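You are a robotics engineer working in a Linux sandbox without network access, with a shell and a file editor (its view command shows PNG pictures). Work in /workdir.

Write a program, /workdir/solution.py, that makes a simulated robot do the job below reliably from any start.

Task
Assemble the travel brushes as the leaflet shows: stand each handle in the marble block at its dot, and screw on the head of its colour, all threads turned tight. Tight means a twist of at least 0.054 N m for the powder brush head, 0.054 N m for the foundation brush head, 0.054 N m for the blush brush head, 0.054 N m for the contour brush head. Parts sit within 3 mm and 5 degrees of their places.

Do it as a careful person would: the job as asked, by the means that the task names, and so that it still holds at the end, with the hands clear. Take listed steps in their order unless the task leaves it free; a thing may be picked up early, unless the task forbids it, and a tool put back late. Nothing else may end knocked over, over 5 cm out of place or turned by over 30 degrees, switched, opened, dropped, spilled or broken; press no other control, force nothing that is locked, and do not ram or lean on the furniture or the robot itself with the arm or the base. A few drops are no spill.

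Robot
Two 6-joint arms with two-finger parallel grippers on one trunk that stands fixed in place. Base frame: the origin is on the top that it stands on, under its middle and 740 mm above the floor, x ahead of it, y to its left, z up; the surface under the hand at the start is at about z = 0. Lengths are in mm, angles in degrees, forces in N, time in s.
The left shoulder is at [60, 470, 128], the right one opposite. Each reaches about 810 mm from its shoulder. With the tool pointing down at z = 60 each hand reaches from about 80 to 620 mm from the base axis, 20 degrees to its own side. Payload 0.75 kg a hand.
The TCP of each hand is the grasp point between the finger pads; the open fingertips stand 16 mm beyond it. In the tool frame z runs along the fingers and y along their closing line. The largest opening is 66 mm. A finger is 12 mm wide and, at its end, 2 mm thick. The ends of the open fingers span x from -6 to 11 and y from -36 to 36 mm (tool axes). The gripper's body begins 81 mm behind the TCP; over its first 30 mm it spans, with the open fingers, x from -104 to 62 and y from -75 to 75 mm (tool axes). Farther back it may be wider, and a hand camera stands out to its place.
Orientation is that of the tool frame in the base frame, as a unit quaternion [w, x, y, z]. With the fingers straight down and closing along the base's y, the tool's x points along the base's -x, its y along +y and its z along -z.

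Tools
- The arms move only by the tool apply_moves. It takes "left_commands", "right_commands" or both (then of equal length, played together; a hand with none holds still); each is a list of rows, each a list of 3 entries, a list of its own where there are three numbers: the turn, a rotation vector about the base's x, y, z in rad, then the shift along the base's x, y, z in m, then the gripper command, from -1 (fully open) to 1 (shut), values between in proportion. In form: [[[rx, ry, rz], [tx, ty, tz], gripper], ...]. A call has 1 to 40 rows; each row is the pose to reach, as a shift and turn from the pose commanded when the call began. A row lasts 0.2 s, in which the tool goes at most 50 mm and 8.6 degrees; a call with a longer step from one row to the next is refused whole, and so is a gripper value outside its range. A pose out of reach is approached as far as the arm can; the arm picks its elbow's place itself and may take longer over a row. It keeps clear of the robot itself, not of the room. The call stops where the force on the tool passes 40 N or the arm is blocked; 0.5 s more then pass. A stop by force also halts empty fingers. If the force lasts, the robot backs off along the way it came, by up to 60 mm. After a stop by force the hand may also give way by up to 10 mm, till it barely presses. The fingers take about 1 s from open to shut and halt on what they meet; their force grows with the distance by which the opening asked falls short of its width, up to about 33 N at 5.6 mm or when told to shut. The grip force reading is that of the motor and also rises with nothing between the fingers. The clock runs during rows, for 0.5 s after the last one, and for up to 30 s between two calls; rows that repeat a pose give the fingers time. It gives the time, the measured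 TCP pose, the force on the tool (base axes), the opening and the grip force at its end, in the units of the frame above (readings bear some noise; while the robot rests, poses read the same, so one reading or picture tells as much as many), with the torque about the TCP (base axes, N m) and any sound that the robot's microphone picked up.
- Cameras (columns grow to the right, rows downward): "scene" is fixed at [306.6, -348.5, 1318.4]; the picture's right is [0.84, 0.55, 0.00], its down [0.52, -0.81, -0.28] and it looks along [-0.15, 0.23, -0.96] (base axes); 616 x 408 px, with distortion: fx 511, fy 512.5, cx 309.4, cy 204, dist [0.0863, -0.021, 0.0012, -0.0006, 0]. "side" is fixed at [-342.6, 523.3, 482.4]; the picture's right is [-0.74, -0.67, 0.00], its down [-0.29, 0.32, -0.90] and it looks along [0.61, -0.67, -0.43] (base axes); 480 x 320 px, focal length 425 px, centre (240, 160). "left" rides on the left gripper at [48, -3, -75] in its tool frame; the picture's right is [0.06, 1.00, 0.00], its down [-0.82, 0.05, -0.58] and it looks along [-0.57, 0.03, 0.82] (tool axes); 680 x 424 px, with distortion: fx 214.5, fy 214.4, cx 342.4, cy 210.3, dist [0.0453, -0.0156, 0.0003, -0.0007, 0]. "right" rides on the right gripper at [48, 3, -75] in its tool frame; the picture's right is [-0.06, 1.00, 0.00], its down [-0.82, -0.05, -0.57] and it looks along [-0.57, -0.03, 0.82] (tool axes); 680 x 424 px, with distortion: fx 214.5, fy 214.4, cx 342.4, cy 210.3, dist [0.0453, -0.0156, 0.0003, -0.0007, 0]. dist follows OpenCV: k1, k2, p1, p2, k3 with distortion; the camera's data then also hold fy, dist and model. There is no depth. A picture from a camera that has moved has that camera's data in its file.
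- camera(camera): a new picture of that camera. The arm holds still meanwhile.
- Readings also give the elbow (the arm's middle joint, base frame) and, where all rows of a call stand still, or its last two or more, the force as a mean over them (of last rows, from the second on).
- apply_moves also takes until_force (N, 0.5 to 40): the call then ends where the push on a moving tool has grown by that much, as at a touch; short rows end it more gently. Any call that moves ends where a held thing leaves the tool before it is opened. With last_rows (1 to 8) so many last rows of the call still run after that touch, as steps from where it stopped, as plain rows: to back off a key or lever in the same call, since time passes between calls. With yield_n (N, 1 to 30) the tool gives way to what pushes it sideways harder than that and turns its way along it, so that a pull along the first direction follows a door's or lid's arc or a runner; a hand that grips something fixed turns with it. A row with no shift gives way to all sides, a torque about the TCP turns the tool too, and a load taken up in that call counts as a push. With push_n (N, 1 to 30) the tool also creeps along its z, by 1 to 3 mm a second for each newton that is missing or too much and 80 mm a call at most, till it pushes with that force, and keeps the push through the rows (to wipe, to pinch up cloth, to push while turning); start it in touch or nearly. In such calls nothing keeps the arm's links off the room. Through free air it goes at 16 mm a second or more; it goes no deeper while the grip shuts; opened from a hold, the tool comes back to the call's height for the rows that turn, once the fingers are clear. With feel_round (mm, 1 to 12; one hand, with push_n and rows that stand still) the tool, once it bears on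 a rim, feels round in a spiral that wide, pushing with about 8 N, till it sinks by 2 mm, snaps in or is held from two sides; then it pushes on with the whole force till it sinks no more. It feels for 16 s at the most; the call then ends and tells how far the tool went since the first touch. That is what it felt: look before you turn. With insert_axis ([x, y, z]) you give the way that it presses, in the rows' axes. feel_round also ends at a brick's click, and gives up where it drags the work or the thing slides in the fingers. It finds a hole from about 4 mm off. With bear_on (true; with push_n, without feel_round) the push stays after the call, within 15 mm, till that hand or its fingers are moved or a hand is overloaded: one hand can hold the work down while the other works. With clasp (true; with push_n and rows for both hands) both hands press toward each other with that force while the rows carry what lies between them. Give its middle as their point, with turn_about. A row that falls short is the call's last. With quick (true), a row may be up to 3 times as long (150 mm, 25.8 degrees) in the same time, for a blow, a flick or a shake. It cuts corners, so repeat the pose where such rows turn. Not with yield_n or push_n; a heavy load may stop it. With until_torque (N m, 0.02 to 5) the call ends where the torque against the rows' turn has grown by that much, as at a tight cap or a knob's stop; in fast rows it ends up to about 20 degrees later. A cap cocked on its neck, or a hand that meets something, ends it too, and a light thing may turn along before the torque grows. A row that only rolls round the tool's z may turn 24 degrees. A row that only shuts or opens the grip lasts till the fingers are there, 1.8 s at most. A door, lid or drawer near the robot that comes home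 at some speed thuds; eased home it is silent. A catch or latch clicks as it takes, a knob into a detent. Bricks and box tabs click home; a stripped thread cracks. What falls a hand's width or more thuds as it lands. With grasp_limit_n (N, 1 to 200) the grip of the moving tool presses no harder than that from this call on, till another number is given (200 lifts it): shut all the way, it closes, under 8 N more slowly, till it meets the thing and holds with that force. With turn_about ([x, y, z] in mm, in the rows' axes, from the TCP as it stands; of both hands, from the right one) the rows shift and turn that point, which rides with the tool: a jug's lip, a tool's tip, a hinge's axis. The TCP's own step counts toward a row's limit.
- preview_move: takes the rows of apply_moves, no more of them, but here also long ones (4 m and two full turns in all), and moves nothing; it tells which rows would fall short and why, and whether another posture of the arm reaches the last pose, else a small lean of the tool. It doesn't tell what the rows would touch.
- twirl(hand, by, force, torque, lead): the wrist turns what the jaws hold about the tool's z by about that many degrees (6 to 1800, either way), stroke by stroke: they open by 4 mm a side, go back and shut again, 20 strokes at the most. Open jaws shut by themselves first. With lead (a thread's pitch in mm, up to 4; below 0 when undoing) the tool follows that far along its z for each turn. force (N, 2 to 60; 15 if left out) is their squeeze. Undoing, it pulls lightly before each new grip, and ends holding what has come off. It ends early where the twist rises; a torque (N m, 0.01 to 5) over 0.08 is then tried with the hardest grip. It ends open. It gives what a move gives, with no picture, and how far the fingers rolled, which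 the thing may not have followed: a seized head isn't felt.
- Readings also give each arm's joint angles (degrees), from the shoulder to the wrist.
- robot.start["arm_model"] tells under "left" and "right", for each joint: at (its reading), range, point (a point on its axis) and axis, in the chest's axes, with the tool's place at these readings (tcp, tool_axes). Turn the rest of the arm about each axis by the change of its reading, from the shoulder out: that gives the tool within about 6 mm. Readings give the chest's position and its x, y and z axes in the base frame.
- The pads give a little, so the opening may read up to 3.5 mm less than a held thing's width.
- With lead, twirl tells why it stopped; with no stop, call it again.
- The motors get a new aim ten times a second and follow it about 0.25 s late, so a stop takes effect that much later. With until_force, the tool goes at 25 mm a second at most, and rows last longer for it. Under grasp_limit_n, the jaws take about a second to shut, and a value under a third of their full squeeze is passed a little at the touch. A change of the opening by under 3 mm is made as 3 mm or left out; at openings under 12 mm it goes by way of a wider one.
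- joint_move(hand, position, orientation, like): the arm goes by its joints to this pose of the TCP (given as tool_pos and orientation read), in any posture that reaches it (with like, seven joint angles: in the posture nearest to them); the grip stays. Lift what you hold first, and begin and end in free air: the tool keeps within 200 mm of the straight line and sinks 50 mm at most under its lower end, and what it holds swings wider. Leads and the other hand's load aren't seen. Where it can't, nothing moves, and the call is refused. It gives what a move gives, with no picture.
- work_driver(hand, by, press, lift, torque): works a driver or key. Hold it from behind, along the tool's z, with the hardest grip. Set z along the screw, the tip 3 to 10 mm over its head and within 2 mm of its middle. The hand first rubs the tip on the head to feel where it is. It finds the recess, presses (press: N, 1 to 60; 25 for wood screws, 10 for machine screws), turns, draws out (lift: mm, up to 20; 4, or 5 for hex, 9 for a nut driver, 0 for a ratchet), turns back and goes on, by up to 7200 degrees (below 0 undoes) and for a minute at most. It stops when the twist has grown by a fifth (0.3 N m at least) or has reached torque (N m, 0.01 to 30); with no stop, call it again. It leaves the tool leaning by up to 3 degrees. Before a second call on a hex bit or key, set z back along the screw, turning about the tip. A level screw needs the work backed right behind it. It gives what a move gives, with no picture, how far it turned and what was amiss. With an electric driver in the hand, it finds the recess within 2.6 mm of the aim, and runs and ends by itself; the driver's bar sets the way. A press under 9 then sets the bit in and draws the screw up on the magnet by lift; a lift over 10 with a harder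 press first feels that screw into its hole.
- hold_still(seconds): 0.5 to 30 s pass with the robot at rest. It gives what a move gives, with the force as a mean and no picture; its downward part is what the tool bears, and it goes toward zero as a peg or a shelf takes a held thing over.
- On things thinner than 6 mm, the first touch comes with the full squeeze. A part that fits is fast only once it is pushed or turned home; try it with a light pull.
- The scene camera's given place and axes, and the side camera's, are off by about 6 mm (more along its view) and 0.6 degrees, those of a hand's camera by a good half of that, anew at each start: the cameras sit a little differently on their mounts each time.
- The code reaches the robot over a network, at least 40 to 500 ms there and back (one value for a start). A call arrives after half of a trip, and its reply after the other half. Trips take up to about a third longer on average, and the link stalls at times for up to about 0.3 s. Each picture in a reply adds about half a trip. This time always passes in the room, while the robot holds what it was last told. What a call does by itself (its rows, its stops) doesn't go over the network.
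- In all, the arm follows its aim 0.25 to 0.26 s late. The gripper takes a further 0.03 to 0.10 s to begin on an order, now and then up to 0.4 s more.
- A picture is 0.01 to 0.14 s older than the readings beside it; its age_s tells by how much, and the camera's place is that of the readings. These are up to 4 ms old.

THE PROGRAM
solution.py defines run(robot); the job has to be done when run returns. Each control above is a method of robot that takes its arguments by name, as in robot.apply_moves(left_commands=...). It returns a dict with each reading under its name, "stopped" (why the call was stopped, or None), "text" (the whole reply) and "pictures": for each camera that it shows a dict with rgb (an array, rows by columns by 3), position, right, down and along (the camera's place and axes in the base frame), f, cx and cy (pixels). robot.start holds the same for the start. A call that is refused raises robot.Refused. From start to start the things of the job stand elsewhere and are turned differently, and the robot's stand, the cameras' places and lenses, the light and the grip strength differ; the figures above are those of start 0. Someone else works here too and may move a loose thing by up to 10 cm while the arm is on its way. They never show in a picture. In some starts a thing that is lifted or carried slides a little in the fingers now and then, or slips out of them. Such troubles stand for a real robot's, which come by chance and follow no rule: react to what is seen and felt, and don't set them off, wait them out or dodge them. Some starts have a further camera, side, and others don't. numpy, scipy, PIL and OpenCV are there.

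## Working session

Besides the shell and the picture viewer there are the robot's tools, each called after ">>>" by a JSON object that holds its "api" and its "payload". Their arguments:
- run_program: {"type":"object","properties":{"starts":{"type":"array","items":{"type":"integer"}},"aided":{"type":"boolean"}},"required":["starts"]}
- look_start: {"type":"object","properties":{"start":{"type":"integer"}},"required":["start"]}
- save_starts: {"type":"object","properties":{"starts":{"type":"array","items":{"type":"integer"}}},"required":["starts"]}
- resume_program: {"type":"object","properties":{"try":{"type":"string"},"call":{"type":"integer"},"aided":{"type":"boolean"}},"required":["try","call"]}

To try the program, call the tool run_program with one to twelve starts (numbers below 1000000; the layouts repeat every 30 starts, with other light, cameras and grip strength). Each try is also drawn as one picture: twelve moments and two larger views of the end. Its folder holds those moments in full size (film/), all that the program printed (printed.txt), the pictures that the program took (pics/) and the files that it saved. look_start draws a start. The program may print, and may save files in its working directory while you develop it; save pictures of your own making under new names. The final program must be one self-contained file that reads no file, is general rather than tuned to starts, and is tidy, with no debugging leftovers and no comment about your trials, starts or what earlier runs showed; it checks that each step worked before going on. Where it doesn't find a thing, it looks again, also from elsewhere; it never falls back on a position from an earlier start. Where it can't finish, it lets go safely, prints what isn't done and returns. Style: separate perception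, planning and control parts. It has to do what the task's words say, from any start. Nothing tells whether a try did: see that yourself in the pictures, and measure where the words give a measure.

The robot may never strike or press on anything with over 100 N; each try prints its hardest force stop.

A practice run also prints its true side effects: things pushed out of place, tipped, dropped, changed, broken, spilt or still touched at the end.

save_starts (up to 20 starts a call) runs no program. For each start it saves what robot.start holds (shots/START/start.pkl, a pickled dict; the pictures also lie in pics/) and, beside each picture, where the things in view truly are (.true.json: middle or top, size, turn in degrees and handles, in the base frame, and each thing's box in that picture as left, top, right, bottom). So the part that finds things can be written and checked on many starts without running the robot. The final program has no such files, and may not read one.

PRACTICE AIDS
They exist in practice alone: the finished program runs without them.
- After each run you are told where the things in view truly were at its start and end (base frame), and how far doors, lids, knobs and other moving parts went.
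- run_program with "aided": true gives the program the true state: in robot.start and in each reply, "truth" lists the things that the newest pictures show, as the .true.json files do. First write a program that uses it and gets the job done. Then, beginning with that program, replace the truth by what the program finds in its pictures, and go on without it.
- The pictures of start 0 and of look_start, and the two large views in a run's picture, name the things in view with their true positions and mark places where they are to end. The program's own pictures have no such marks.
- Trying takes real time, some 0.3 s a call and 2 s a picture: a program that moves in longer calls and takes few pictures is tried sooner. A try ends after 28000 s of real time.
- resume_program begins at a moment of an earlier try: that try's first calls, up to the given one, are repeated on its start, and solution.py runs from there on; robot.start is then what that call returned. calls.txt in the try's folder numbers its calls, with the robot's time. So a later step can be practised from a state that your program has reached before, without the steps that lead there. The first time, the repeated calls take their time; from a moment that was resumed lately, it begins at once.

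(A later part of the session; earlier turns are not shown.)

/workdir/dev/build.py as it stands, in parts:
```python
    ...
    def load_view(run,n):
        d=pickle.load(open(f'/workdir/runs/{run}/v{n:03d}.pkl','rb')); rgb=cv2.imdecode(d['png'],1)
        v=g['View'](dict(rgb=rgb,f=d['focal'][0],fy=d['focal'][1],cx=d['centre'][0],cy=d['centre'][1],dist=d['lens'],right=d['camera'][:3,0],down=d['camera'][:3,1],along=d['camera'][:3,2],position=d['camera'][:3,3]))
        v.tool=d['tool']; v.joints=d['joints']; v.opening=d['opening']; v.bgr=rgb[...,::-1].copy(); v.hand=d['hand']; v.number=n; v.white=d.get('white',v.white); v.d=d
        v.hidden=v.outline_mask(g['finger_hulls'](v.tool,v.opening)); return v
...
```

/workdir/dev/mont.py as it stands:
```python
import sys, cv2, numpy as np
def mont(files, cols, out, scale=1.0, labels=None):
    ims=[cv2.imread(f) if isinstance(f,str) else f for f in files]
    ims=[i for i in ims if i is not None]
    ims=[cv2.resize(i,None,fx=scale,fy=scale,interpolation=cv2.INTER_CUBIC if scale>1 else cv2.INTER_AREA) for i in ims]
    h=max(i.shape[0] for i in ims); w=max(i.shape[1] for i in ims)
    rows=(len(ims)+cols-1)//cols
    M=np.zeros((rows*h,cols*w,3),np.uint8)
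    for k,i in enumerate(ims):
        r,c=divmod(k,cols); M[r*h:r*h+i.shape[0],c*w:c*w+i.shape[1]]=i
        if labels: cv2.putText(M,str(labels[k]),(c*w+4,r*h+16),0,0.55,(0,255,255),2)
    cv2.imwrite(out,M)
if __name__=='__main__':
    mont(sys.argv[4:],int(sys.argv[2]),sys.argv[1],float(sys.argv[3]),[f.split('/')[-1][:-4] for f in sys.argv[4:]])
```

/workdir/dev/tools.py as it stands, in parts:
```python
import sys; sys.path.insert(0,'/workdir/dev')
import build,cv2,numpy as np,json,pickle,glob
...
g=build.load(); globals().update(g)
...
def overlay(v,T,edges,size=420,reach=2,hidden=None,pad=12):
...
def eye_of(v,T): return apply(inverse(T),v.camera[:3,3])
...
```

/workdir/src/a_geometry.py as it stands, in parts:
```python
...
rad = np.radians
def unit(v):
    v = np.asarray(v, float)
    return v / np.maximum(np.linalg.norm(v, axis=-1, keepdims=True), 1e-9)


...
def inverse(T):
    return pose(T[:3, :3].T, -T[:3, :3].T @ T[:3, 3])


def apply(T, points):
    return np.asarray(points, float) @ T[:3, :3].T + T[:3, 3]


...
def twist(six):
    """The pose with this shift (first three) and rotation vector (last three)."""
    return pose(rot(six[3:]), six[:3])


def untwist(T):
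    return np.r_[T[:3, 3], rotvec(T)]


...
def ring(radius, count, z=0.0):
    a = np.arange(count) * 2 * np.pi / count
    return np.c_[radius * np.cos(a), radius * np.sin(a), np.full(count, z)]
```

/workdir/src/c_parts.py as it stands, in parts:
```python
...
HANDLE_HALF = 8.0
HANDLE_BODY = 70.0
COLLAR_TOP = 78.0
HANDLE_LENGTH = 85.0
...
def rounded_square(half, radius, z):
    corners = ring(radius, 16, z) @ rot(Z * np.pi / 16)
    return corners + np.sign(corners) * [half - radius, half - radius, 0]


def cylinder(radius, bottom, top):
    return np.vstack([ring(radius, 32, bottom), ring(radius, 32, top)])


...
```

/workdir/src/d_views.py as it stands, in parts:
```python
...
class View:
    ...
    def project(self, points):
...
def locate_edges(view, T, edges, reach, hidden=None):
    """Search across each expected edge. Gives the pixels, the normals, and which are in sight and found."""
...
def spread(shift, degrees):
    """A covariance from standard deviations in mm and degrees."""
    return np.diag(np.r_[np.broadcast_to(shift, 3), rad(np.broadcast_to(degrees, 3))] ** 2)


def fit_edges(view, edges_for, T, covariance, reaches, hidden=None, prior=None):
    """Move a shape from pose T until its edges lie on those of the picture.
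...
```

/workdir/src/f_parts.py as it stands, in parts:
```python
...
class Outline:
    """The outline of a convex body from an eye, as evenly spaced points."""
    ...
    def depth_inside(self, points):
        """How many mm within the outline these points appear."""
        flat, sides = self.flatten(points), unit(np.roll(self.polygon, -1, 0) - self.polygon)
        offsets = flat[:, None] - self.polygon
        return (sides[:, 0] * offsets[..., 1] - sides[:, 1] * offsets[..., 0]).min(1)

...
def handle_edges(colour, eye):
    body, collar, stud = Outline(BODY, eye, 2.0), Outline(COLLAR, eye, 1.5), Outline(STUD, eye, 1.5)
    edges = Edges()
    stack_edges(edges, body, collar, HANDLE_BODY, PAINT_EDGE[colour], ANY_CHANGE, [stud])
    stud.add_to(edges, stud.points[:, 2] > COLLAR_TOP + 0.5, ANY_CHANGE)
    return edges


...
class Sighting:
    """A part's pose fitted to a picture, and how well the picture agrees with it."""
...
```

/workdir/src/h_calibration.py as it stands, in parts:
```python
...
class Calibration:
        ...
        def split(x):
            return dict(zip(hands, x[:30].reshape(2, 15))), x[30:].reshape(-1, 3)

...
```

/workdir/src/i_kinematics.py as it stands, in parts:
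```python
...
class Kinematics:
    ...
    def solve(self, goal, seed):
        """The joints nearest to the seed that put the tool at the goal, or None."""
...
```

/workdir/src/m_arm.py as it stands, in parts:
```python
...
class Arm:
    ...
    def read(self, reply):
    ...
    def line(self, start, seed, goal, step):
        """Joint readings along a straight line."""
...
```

View /workdir/view/m.png

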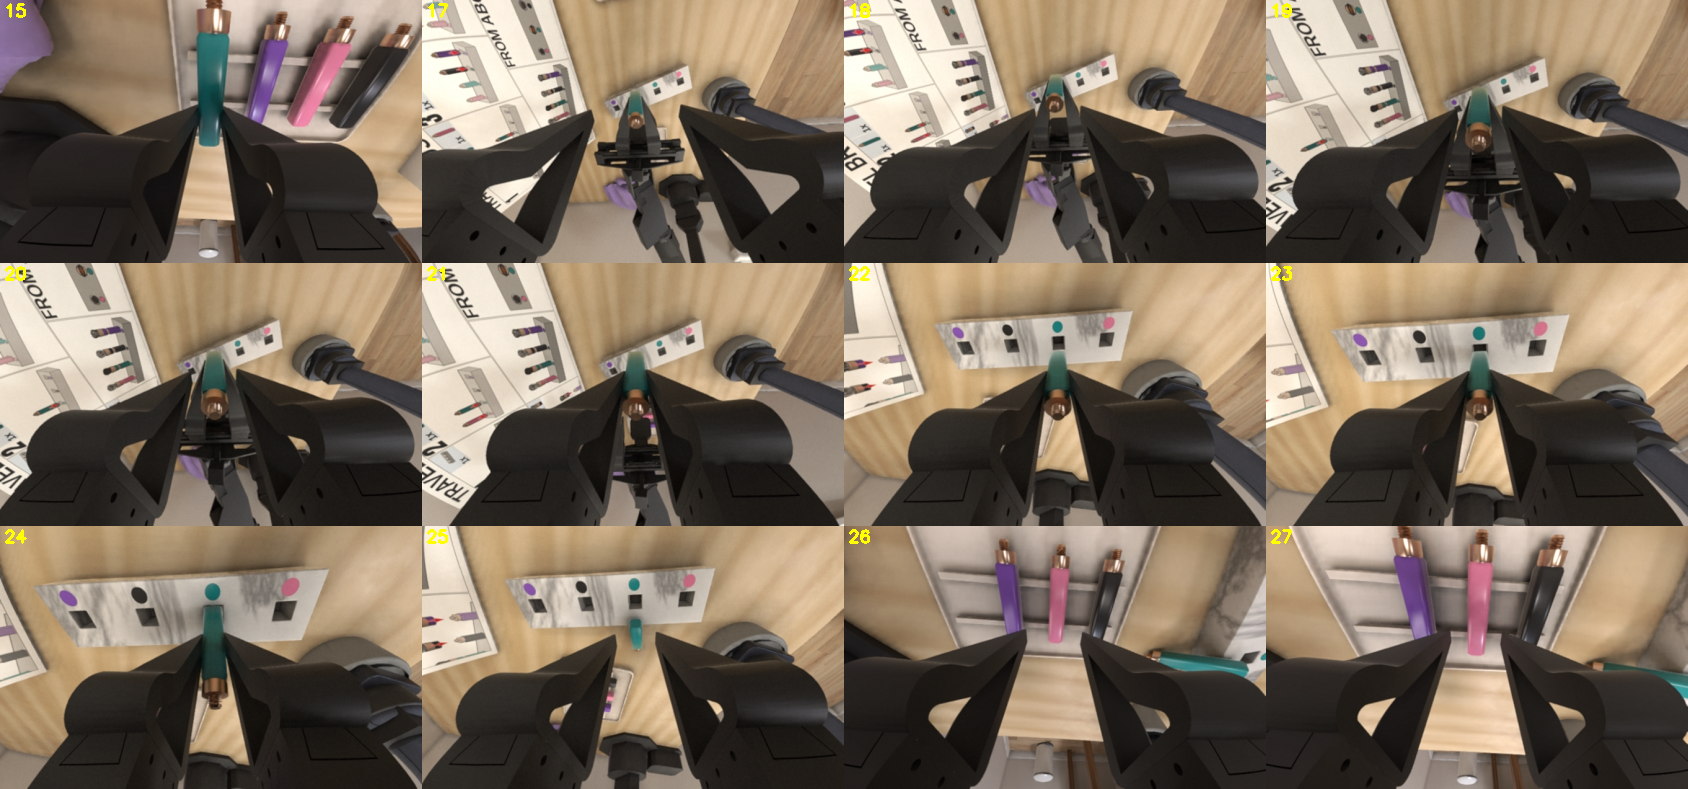

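```bash
cd /workdir && grep -hE "insert|TRUE|hold \[|=====" runs/010_start9/log.txt | sed -n 10,40p | cut -c1-110; for s in 20 7; do grep -hE "insert|TRUE|hold |=====|follow" runs/010_start$s/log.txt | tail -13| cut -c1-150; done
cat >> dev/tools.py <<'E'
def part_of(v,kind,colour):
    for k,c,P,D,ip in v.d['parts']:
        if k==kind and c==colour:
            p=(Handle if k=='Handle' else Head)(c); p.pose,p.doubt,p.in_place=P,D,ip; return p
def crop(v,box,s=4):
    return cv2.resize(v.bgr[box[1]:box[3],box[0]:box[2]],None,fx=s,fy=s,interpolation=cv2.INTER_CUBIC)
E
python3 - <<'E'
import sys; sys.path.insert(0,'dev')
from tools import *
ims=[];lab=[]
for run,ns in(('010_start9',(21,22,23,34,35,36,47,48,49)),('010_start7',(20,21,22,23)),('010_start20',(20,21,22,23,24))):
    for n in ns:
        try: v=load_view(run,n)
        except: continue
        ims.append(crop(v,(320,115,372,265),3.4)); lab.append(n)
mont(ims,9,'view/m.png',1,lab)
E
```

```text
160  ===== pink
179  hold [-20.34   0.01   9.21] [ 1.  0. -0.]
192  hold [-20.31   0.05   8.82] [1.   0.   0.01]
214  hold [ 0.55  0.27 65.18] [-0. -0. -1.]
223  hold [-0.12  0.37 64.93] [ 0.01 -0.   -1.  ]
226  hold [ 0.61  0.47 64.97] [-0.   -0.01 -1.  ]
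236  insert 18.0 [ 0.66  1.18 20.46] [0.2, 0.7, 6.0]
239  insert -4 [ 0.72  1.04 -0.12] [1.1, 1.4, 8.0]
244  TRUE the pink handle [130.0, -56.0, 51.0] -160.0 0 [8.0, 93.0]
253  ===== purple
271  hold [-21.94   0.04  10.9 ] [1.   0.   0.01]
284  hold [-21.96   0.12  10.76] [1. 0. 0.]
303  hold [ 0.93 -0.02 61.69] [ 0.03  0.   -1.  ]
312  hold [ 2.19 -0.   59.83] [ 0.03  0.   -1.  ]
315  hold [ 2.45  0.04 58.72] [ 0.03 -0.   -1.  ]
325  insert 18.0 [ 0.06  3.6  23.27] [1.3, 5.5, 8.7]
329  insert -4 [ 0.82 13.64  9.84] [5.2, 19.7, 15.2]
90  follow the teal handle 0.52/0.56 raw [-0.91 -0.74  2.07 -0.22 -0.06  0.1 ] at [240.81 -90.04 196.99] sd [0.9  0.32 1.89]
91  follow the teal handle 0.67/0.57 raw [-0.37  0.27  0.25 -0.11  0.09 -0.06] at [240.58 -90.23 196.9 ] sd [0.73 0.24 1.28]
95  follow the teal handle 0.69/0.59 raw [-0.21 -0.01  1.05 -0.09 -0.01 -0.09] at [240.62 -90.18 197.37] sd [0.62 0.19 1.08]
97  hold before centring [ 0.67 -0.05 63.73] [-0. -0. -1.]
99  follow the teal handle 0.69/0.68 raw [ 2.1  -0.01  0.37  0.17 -1.29  0.05] at [241.24 -88.57 198.1 ] sd [0.7  0.19 1.24]
99  hold [-1.26  0.03 63.07] [ 0.02 -0.   -1.  ]
106  follow the teal handle 0.90/0.76 raw [-0.42  0.3  -0.01  0.39  0.23  0.03] at [174.79 -40.4   83.5 ] sd [0.71 0.17 1.27]
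106  hold [-0.9   0.32 63.19] [ 0.02 -0.01 -1.  ]
108  follow the teal handle 0.31/0.72 raw [ 1.78 -0.03  0.59  0.11 -1.65 -0.04] at [174.07 -38.15  49.73] sd [0.79 0.17 1.27]
108  hold [-2.63  0.34 62.51] [ 0.04 -0.01 -1.  ]
114  insert 18.0 [ 0.33  2.58 22.57] [0.7, 5.8, 5.8]
117  insert -4 [0.54 1.54 0.05] [-1.0, -4.6, 7.5]
121  follow the teal handle 0.45/0.30 raw [-0.44  1.16  9.66 -0.56  0.56 -1.42] at [174.33 -40.84  21.09] sd [0.29 0.43 1.74]
91  follow the teal handle 0.34/0.44 raw [-2.    0.27  3.09  0.07 -1.02  0.18] at [238.85 -89.32 201.83] sd [0.72 0.28 1.87]
93  follow the teal handle 0.65/0.49 raw [ 0.2   0.12  1.89 -0.04 -0.07  0.1 ] at [238.76 -89.21 203.76] sd [0.66 0.2  1.27]
94  follow the teal handle 0.66/0.47 raw [ 0.05 -0.05 -0.44  0.04  0.02 -0.1 ] at [238.79 -89.25 203.53] sd [0.59 0.18 1.07]
96  hold before centring [ 0.44 -0.02 62.86] [ 0.  0. -1.]
98  follow the teal handle 0.16/0.65 raw [-5.18 -0.04 -1.6   0.04  4.6   0.07] at [239.4  -95.07 202.84] sd [0.67 0.16 1.22]
98  hold [ 5.88 -0.01 63.96] [-0.08 -0.   -1.  ]
111  follow the teal handle 0.38/0.63 raw [ 1.36 -0.08 -1.53 -0.02 -1.24  0.07] at [259.77 -27.67  81.58] sd [0.83 0.16 1.23]
111  hold [ 4.91 -0.05 65.06] [-0.05 -0.   -1.  ]
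112  follow the teal handle 0.46/0.65 raw [-3.39  0.07 -5.68  0.    2.    0.08] at [258.38 -23.95  42.71] sd [0.74 0.16 1.26]
112  hold [ 9.21  0.03 69.27] [-0.09 -0.   -1.  ]
116  insert 18.0 [-1.6  -3.19 24.01] [3.5, 8.8, 15.1]
119  insert -4 [ -0.82 -14.81  17.91] [2.4, 12.7, 22.2]
123  follow the teal handle 0.00/0.25 raw [-0.04  0.38 -3.54  0.06  0.12 -0.07] at [258.95 -26.77   7.85] sd [0.38 0.48 2.43]
```

View /workdir/view/m.png

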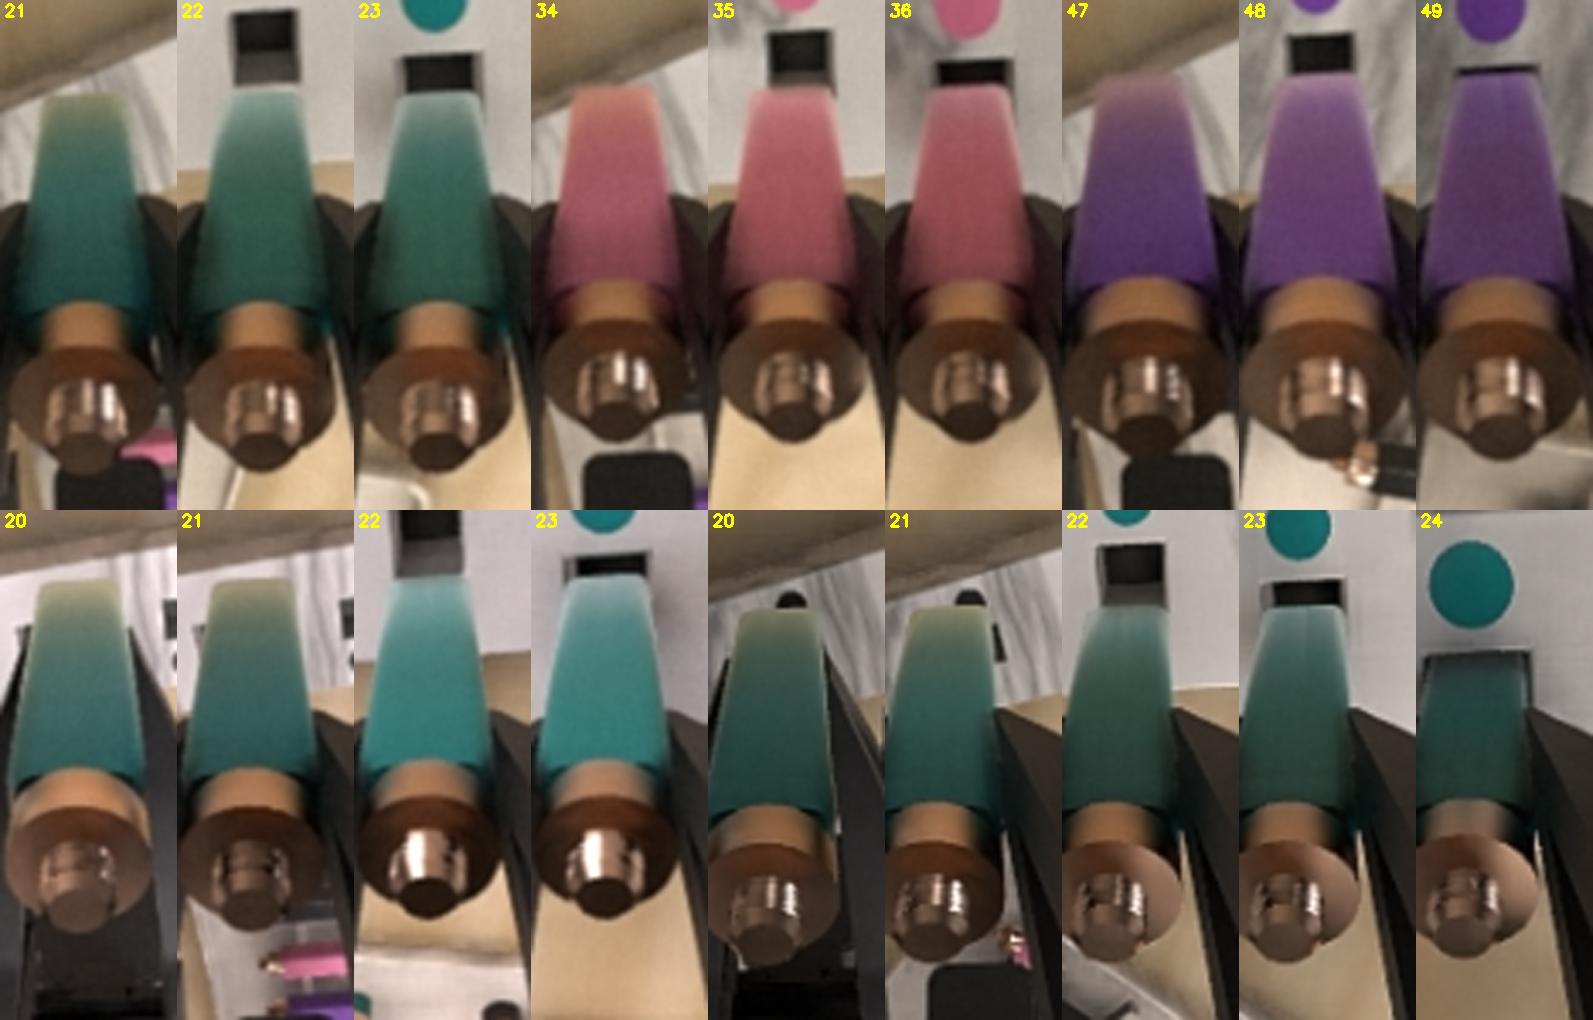

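```bash
cd /workdir && python3 - <<'E'
import sys; sys.path.insert(0,'dev')
from tools import *
def rect(v,P,xs,ys,s=14):
    # picture resampled on the plane through the axis that faces the eye
    e=eye_of(v,P); t=unit(e*[1,1,0]); a=np.cross(Z,t)
    W,S=np.meshgrid(np.arange(*xs,1/s),np.arange(*ys,1/s)[::-1])
    px=v.project(apply(P,W[...,None]*a+S[...,None]*Z)).astype(np.float32)
    im=cv2.remap(v.bgr,px,None,cv2.INTER_CUBIC)
    for z in range(ys[0],ys[1],1):
        y=int((ys[1]-z)*s); cv2.line(im,(0,y),(14 if z%5==0 else 6,y),(0,255,255),1)
        if z%5==0: cv2.putText(im,str(z),(16,y+4),0,.4,(0,255,255))
    for w in range(xs[0],xs[1]): x=int((w-xs[0])*s); cv2.line(im,(x,0),(x,14 if w%5==0 else 6),(0,255,255),1)
    return im
ims=[];ims2=[]
for run,n,c in(('010_start9',15,'teal'),('010_start9',28,'pink'),('010_start9',41,'purple'),('010_start20',15,'teal')):
    v=load_view(run,n); p=part_of(v,'Handle',c); s=Sighting(v,p,p.pose,spread(2,2),(3,2,2)); print(eye_of(v,s.pose),s.edges)
    ims.append(rect(v,s.pose,(-14,14),(60,90))); ims2.append(overlay(v,s.pose,handle_edges(c,eye_of(v,s.pose)),392))
cv2.imwrite('view/m.png',np.vstack([np.hstack(ims),np.hstack(ims2)]))
E
```

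```text
[83.2   0.27 68.87] 0.8985507246376812
[81.42 -1.68 67.9 ] 0.8571428571428571
[83.42  0.69 69.48] 0.9295774647887324
[88.31 -3.96 70.14] 1.0
```

View /workdir/view/m.png

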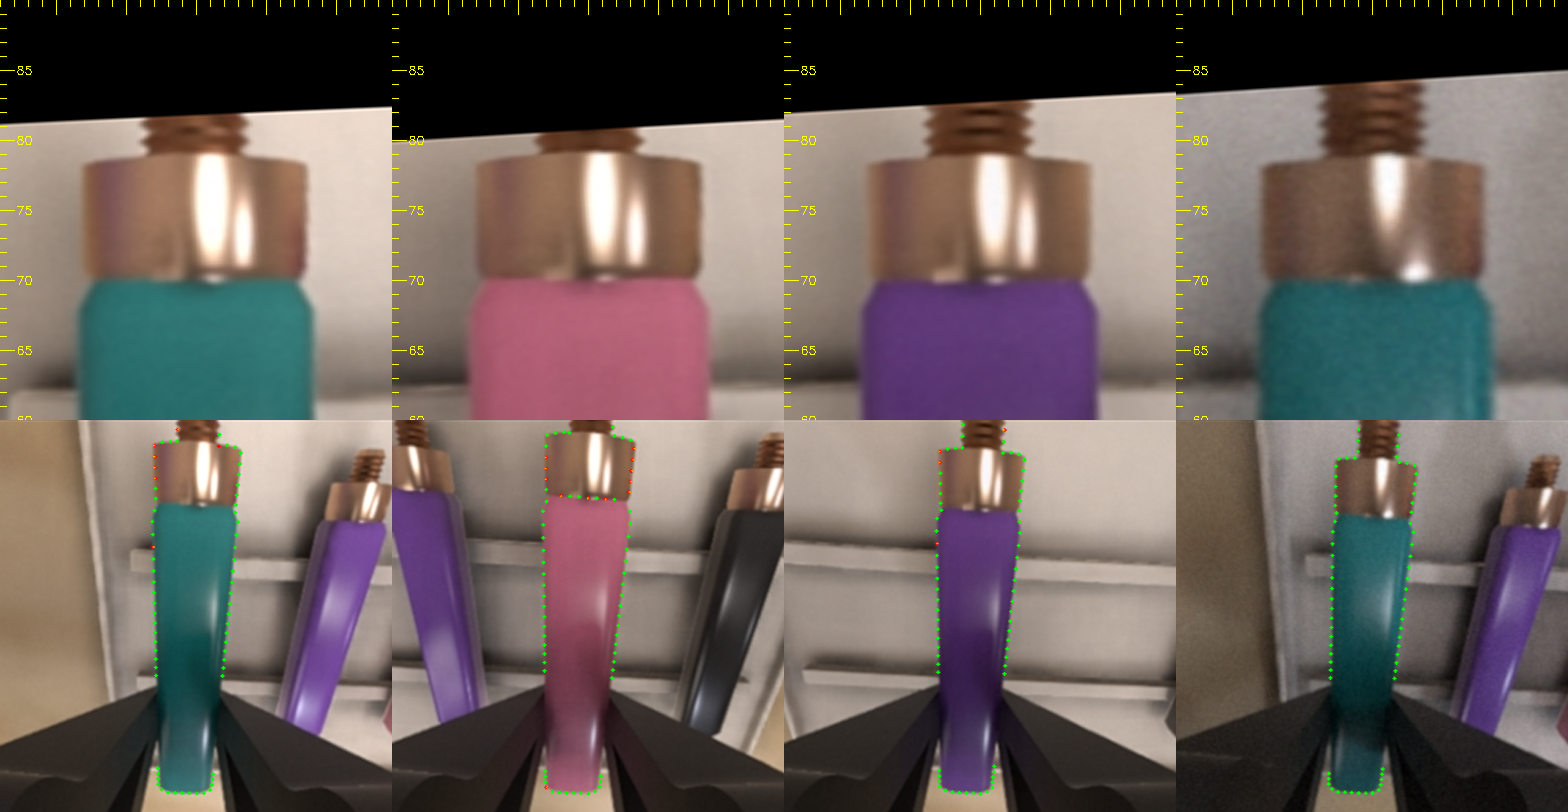

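```bash
cd /workdir && cat > dev/shape.py <<'E'
import sys; sys.path.insert(0,'/workdir/dev')
from tools import *
import re
from scipy.sparse import lil_matrix
names='half rc butt_in butt_h top_in top_h body collar_r collar_top stud_r tip_r tip_h'.split()
p0=np.array([8,2.5,2,2.5,1.2,2,70,7.9,78.3,3.75,2.8,1.])
def shape(p):
    h,rc,bi,bh,ti,th,b,cr,ct,sr,tr,tih=p
    return [np.vstack([rounded_square(h-bi,1.,0.),rounded_square(h,rc,bh),rounded_square(h,rc,b-th),rounded_square(h-ti,1.5,b)]),cylinder(cr,b,ct),np.vstack([cylinder(sr,ct,85-tih),ring(tr,32,85)])]
def edges_for(B,col,eye,p):
    g['BODY'],g['COLLAR'],g['STUD']=B; g['HANDLE_BODY'],g['COLLAR_TOP']=p[6],p[8]
    e=g['handle_edges'](col,eye)
    graze=np.abs(unit(e.points-eye)[:,2])>.8
    e.channel[graze]=0
    return e
obs=[]
for run in('010_start9','010_start20','010_start7'):
    log=open(f'runs/{run}/log.txt').read()
    for m in re.finditer(r'view (\d+) (\w+).*\n.*follow the (\w+) handle',log):
        v=load_view(run,int(m[1])); part=part_of(v,'Handle',m[3]); held='handle' in v.d['held']
        if v.hand=='right' and held: continue
        obs.append(dict(v=v,c=m[3],T=part.pose,key=(run,m[3],v.hand,held and m[1]),n=m[1]))
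print(len(obs))
p=p0.copy()
for it in range(3):
    B=shape(p)
    for o in obs:
        v=o['v']; f=fit_edges(v,lambda eye:edges_for(B,o['c'],eye,p),o['T'],spread(3,1),(6,4,3,2,2) if it==0 else (2,2)); o['T']=T=f.pose
        eye=eye_of(v,T); e=edges_for(B,o['c'],eye,p); px,nr,ins,fd=locate_edges(v,T,e,2)
        W=apply(T,e.points); d=((px-v.project(W))*nr).sum(1); out=e.outward@T[:3,:3].T
        gain=((v.project(W+.1*out)-v.project(W))*nr).sum(1)/.1
        o['W']=(W+out*(d/gain)[:,None])[fd]; o['cls']=np.argmin([np.abs(Outline(b,eye,9).depth_inside(e.points)) for b in B],0)[fd]; o['gain']=gain[fd]
    def res_o(o,B,x):
        T=o['T']@twist(x); P=apply(inverse(T),o['W']); eye=eye_of(o['v'],T)
        return np.choose(o['cls'],[Outline(b,eye,30).depth_inside(P) for b in B])*o['gain']/.4
    links=[(i,i+1) for i in range(len(obs)-1) if obs[i]['key']==obs[i+1]['key']]
    def res(x):
        B=shape(x[:12]); X_=x[12:].reshape(-1,6)
        r=[(x[:12]-p0)/1.]+[res_o(o,B,y) for o,y in zip(obs,X_)]+[np.r_[y[:3]/5,y[3:]/rad(2)] for y in X_]
        r+=[untwist(inverse(obs[i]['T']@twist(X_[i]))@obs[j]['T']@twist(X_[j]))/np.r_[[.35]*3,rad([.2]*3)] for i,j in links]
        return np.concatenate(r)
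    x=np.r_[p,np.zeros(6*len(obs))]; n=len(res(x)); S=lil_matrix((n,len(x))); S[:,:12]=1; r=12
    for i,o in enumerate(obs): S[r:r+len(o['W']),12+6*i:18+6*i]=1; r+=len(o['W'])
    for i in range(len(obs)): S[r:r+6,12+6*i:18+6*i]=1; r+=6
    for i,j in links: S[r:r+6,12+6*i:18+6*j]=1; r+=6
    from scipy.optimize._numdiff import approx_derivative,group_columns
    gr=group_columns(S); h=np.r_[[.03]*12,np.tile([.05]*3+[.001]*3,len(obs))]
    for k in range(4):
        r=res(x); J=approx_derivative(res,x,method='2-point',abs_step=h,sparsity=(S,gr)).toarray(); w=1/(1+r**2); w[:12]=1
        H=J.T@(J*w[:,None]); x=x-np.linalg.solve(H,J.T@(w*r))
    p=x[:12]
    for o,y in zip(obs,x[12:].reshape(-1,6)): o['T']=o['T']@twist(y)
    print(dict(zip(names,p.round(2).tolist())),np.median(np.abs(r))*.4)
print(np.sqrt(np.diag(np.linalg.inv(H)))[:12])
for o in obs:
    if o['v'].hand=='right': print(o['key'][:2],o['n'],o['T'][:3,3],o['T'][:3,2],apply(o['T'],Z*75))
E
time python3 dev/shape.py
```

```text
40
{'half': 7.86, 'rc': 2.67, 'butt_in': 2.57, 'butt_h': 3.5, 'top_in': 1.08, 'top_h': 2.09, 'body': 70.0, 'collar_r': 7.76, 'collar_top': 77.85, 'stud_r': 3.67, 'tip_r': 2.13, 'tip_h': 1.47} 0.1807304507978484
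{'half': 7.83, 'rc': 2.7, 'butt_in': 2.63, 'butt_h': 3.46, 'top_in': 1.2, 'top_h': 2.28, 'body': 70.27, 'collar_r': 7.73, 'collar_top': 77.85, 'stud_r': 3.64, 'tip_r': 2.25, 'tip_h': 1.4} 0.17767667438011717
{'half': 7.83, 'rc': 2.92, 'butt_in': 2.71, 'butt_h': 3.42, 'top_in': 1.23, 'top_h': 2.36, 'body': 70.34, 'collar_r': 7.7, 'collar_top': 77.86, 'stud_r': 3.64, 'tip_r': 2.27, 'tip_h': 1.43} 0.17529858111874663
[0.02 0.12 0.11 0.12 0.04 0.07 0.06 0.02 0.05 0.02 0.08 0.07]
('010_start9', 'teal') 17 [238.82 -92.9  201.62] [0.01 0.02 1.  ] [239.9  -91.16 276.6 ]
('010_start9', 'teal') 18 [238.72 -89.8  201.45] [ 0.01 -0.01  1.  ] [239.72 -90.4  276.44]
('010_start9', 'teal') 19 [239.03 -91.69 201.26] [0.01 0.   1.  ] [239.93 -91.33 276.26]
('010_start9', 'teal') 20 [239.38 -89.97 201.76] [ 0.01 -0.01  1.  ] [240.02 -90.93 276.75]
('010_start9', 'pink') 30 [239.99 -91.77 202.86] [-0.   -0.02  1.  ] [239.79 -92.92 277.85]
('010_start9', 'pink') 31 [239.48 -91.4  202.78] [-0.   -0.02  1.  ] [239.42 -92.53 277.77]
('010_start9', 'pink') 32 [239.16 -91.75 200.04] [ 0.   -0.01  1.  ] [239.34 -92.7  275.04]
('010_start9', 'pink') 33 [238.93 -91.69 198.66] [ 0.   -0.01  1.  ] [239.18 -92.68 273.65]
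('010_start9', 'purple') 43 [238.6  -95.14 203.28] [0.01 0.02 1.  ] [238.99 -93.36 278.25]
('010_start9', 'purple') 44 [239.26 -92.74 203.08] [ 0. -0.  1.] [239.35 -92.95 278.08]
('010_start9', 'purple') 45 [239.34 -93.75 201.88] [ 0. -0.  1.] [239.43 -93.97 276.88]
('010_start9', 'purple') 46 [239.56 -93.78 201.51] [ 0. -0.  1.] [239.67 -94.06 276.51]
('010_start20', 'teal') 17 [238.55 -96.05 200.56] [0.02 0.03 1.  ] [239.87 -93.87 275.52]
('010_start20', 'teal') 18 [239.49 -92.03 200.43] [ 0.01 -0.01  1.  ] [240.37 -93.05 275.42]
('010_start20', 'teal') 19 [239.09 -92.02 199.71] [ 0.01 -0.02  1.  ] [239.82 -93.57 274.69]
('010_start20', 'teal') 20 [239.02 -91.9  200.04] [ 0.01 -0.02  1.  ] [239.75 -93.45 275.02]
('010_start7', 'teal') 17 [238.53 -97.48 211.83] [ 0.01 -0.02  1.  ] [239.1  -98.68 286.82]
('010_start7', 'teal') 18 [238.03 -89.07 198.83] [ 0.03 -0.01  1.  ] [240.43 -90.18 273.78]
('010_start7', 'teal') 19 [238.6  -94.86 210.01] [0.01 0.   1.  ] [239.55 -94.69 285.  ]
('010_start7', 'teal') 20 [238.66 -94.94 209.8 ] [0.01 0.   1.  ] [239.57 -94.86 284.79]
real	0m14.820s
user	0m14.920s
sys	0m0.435s
```

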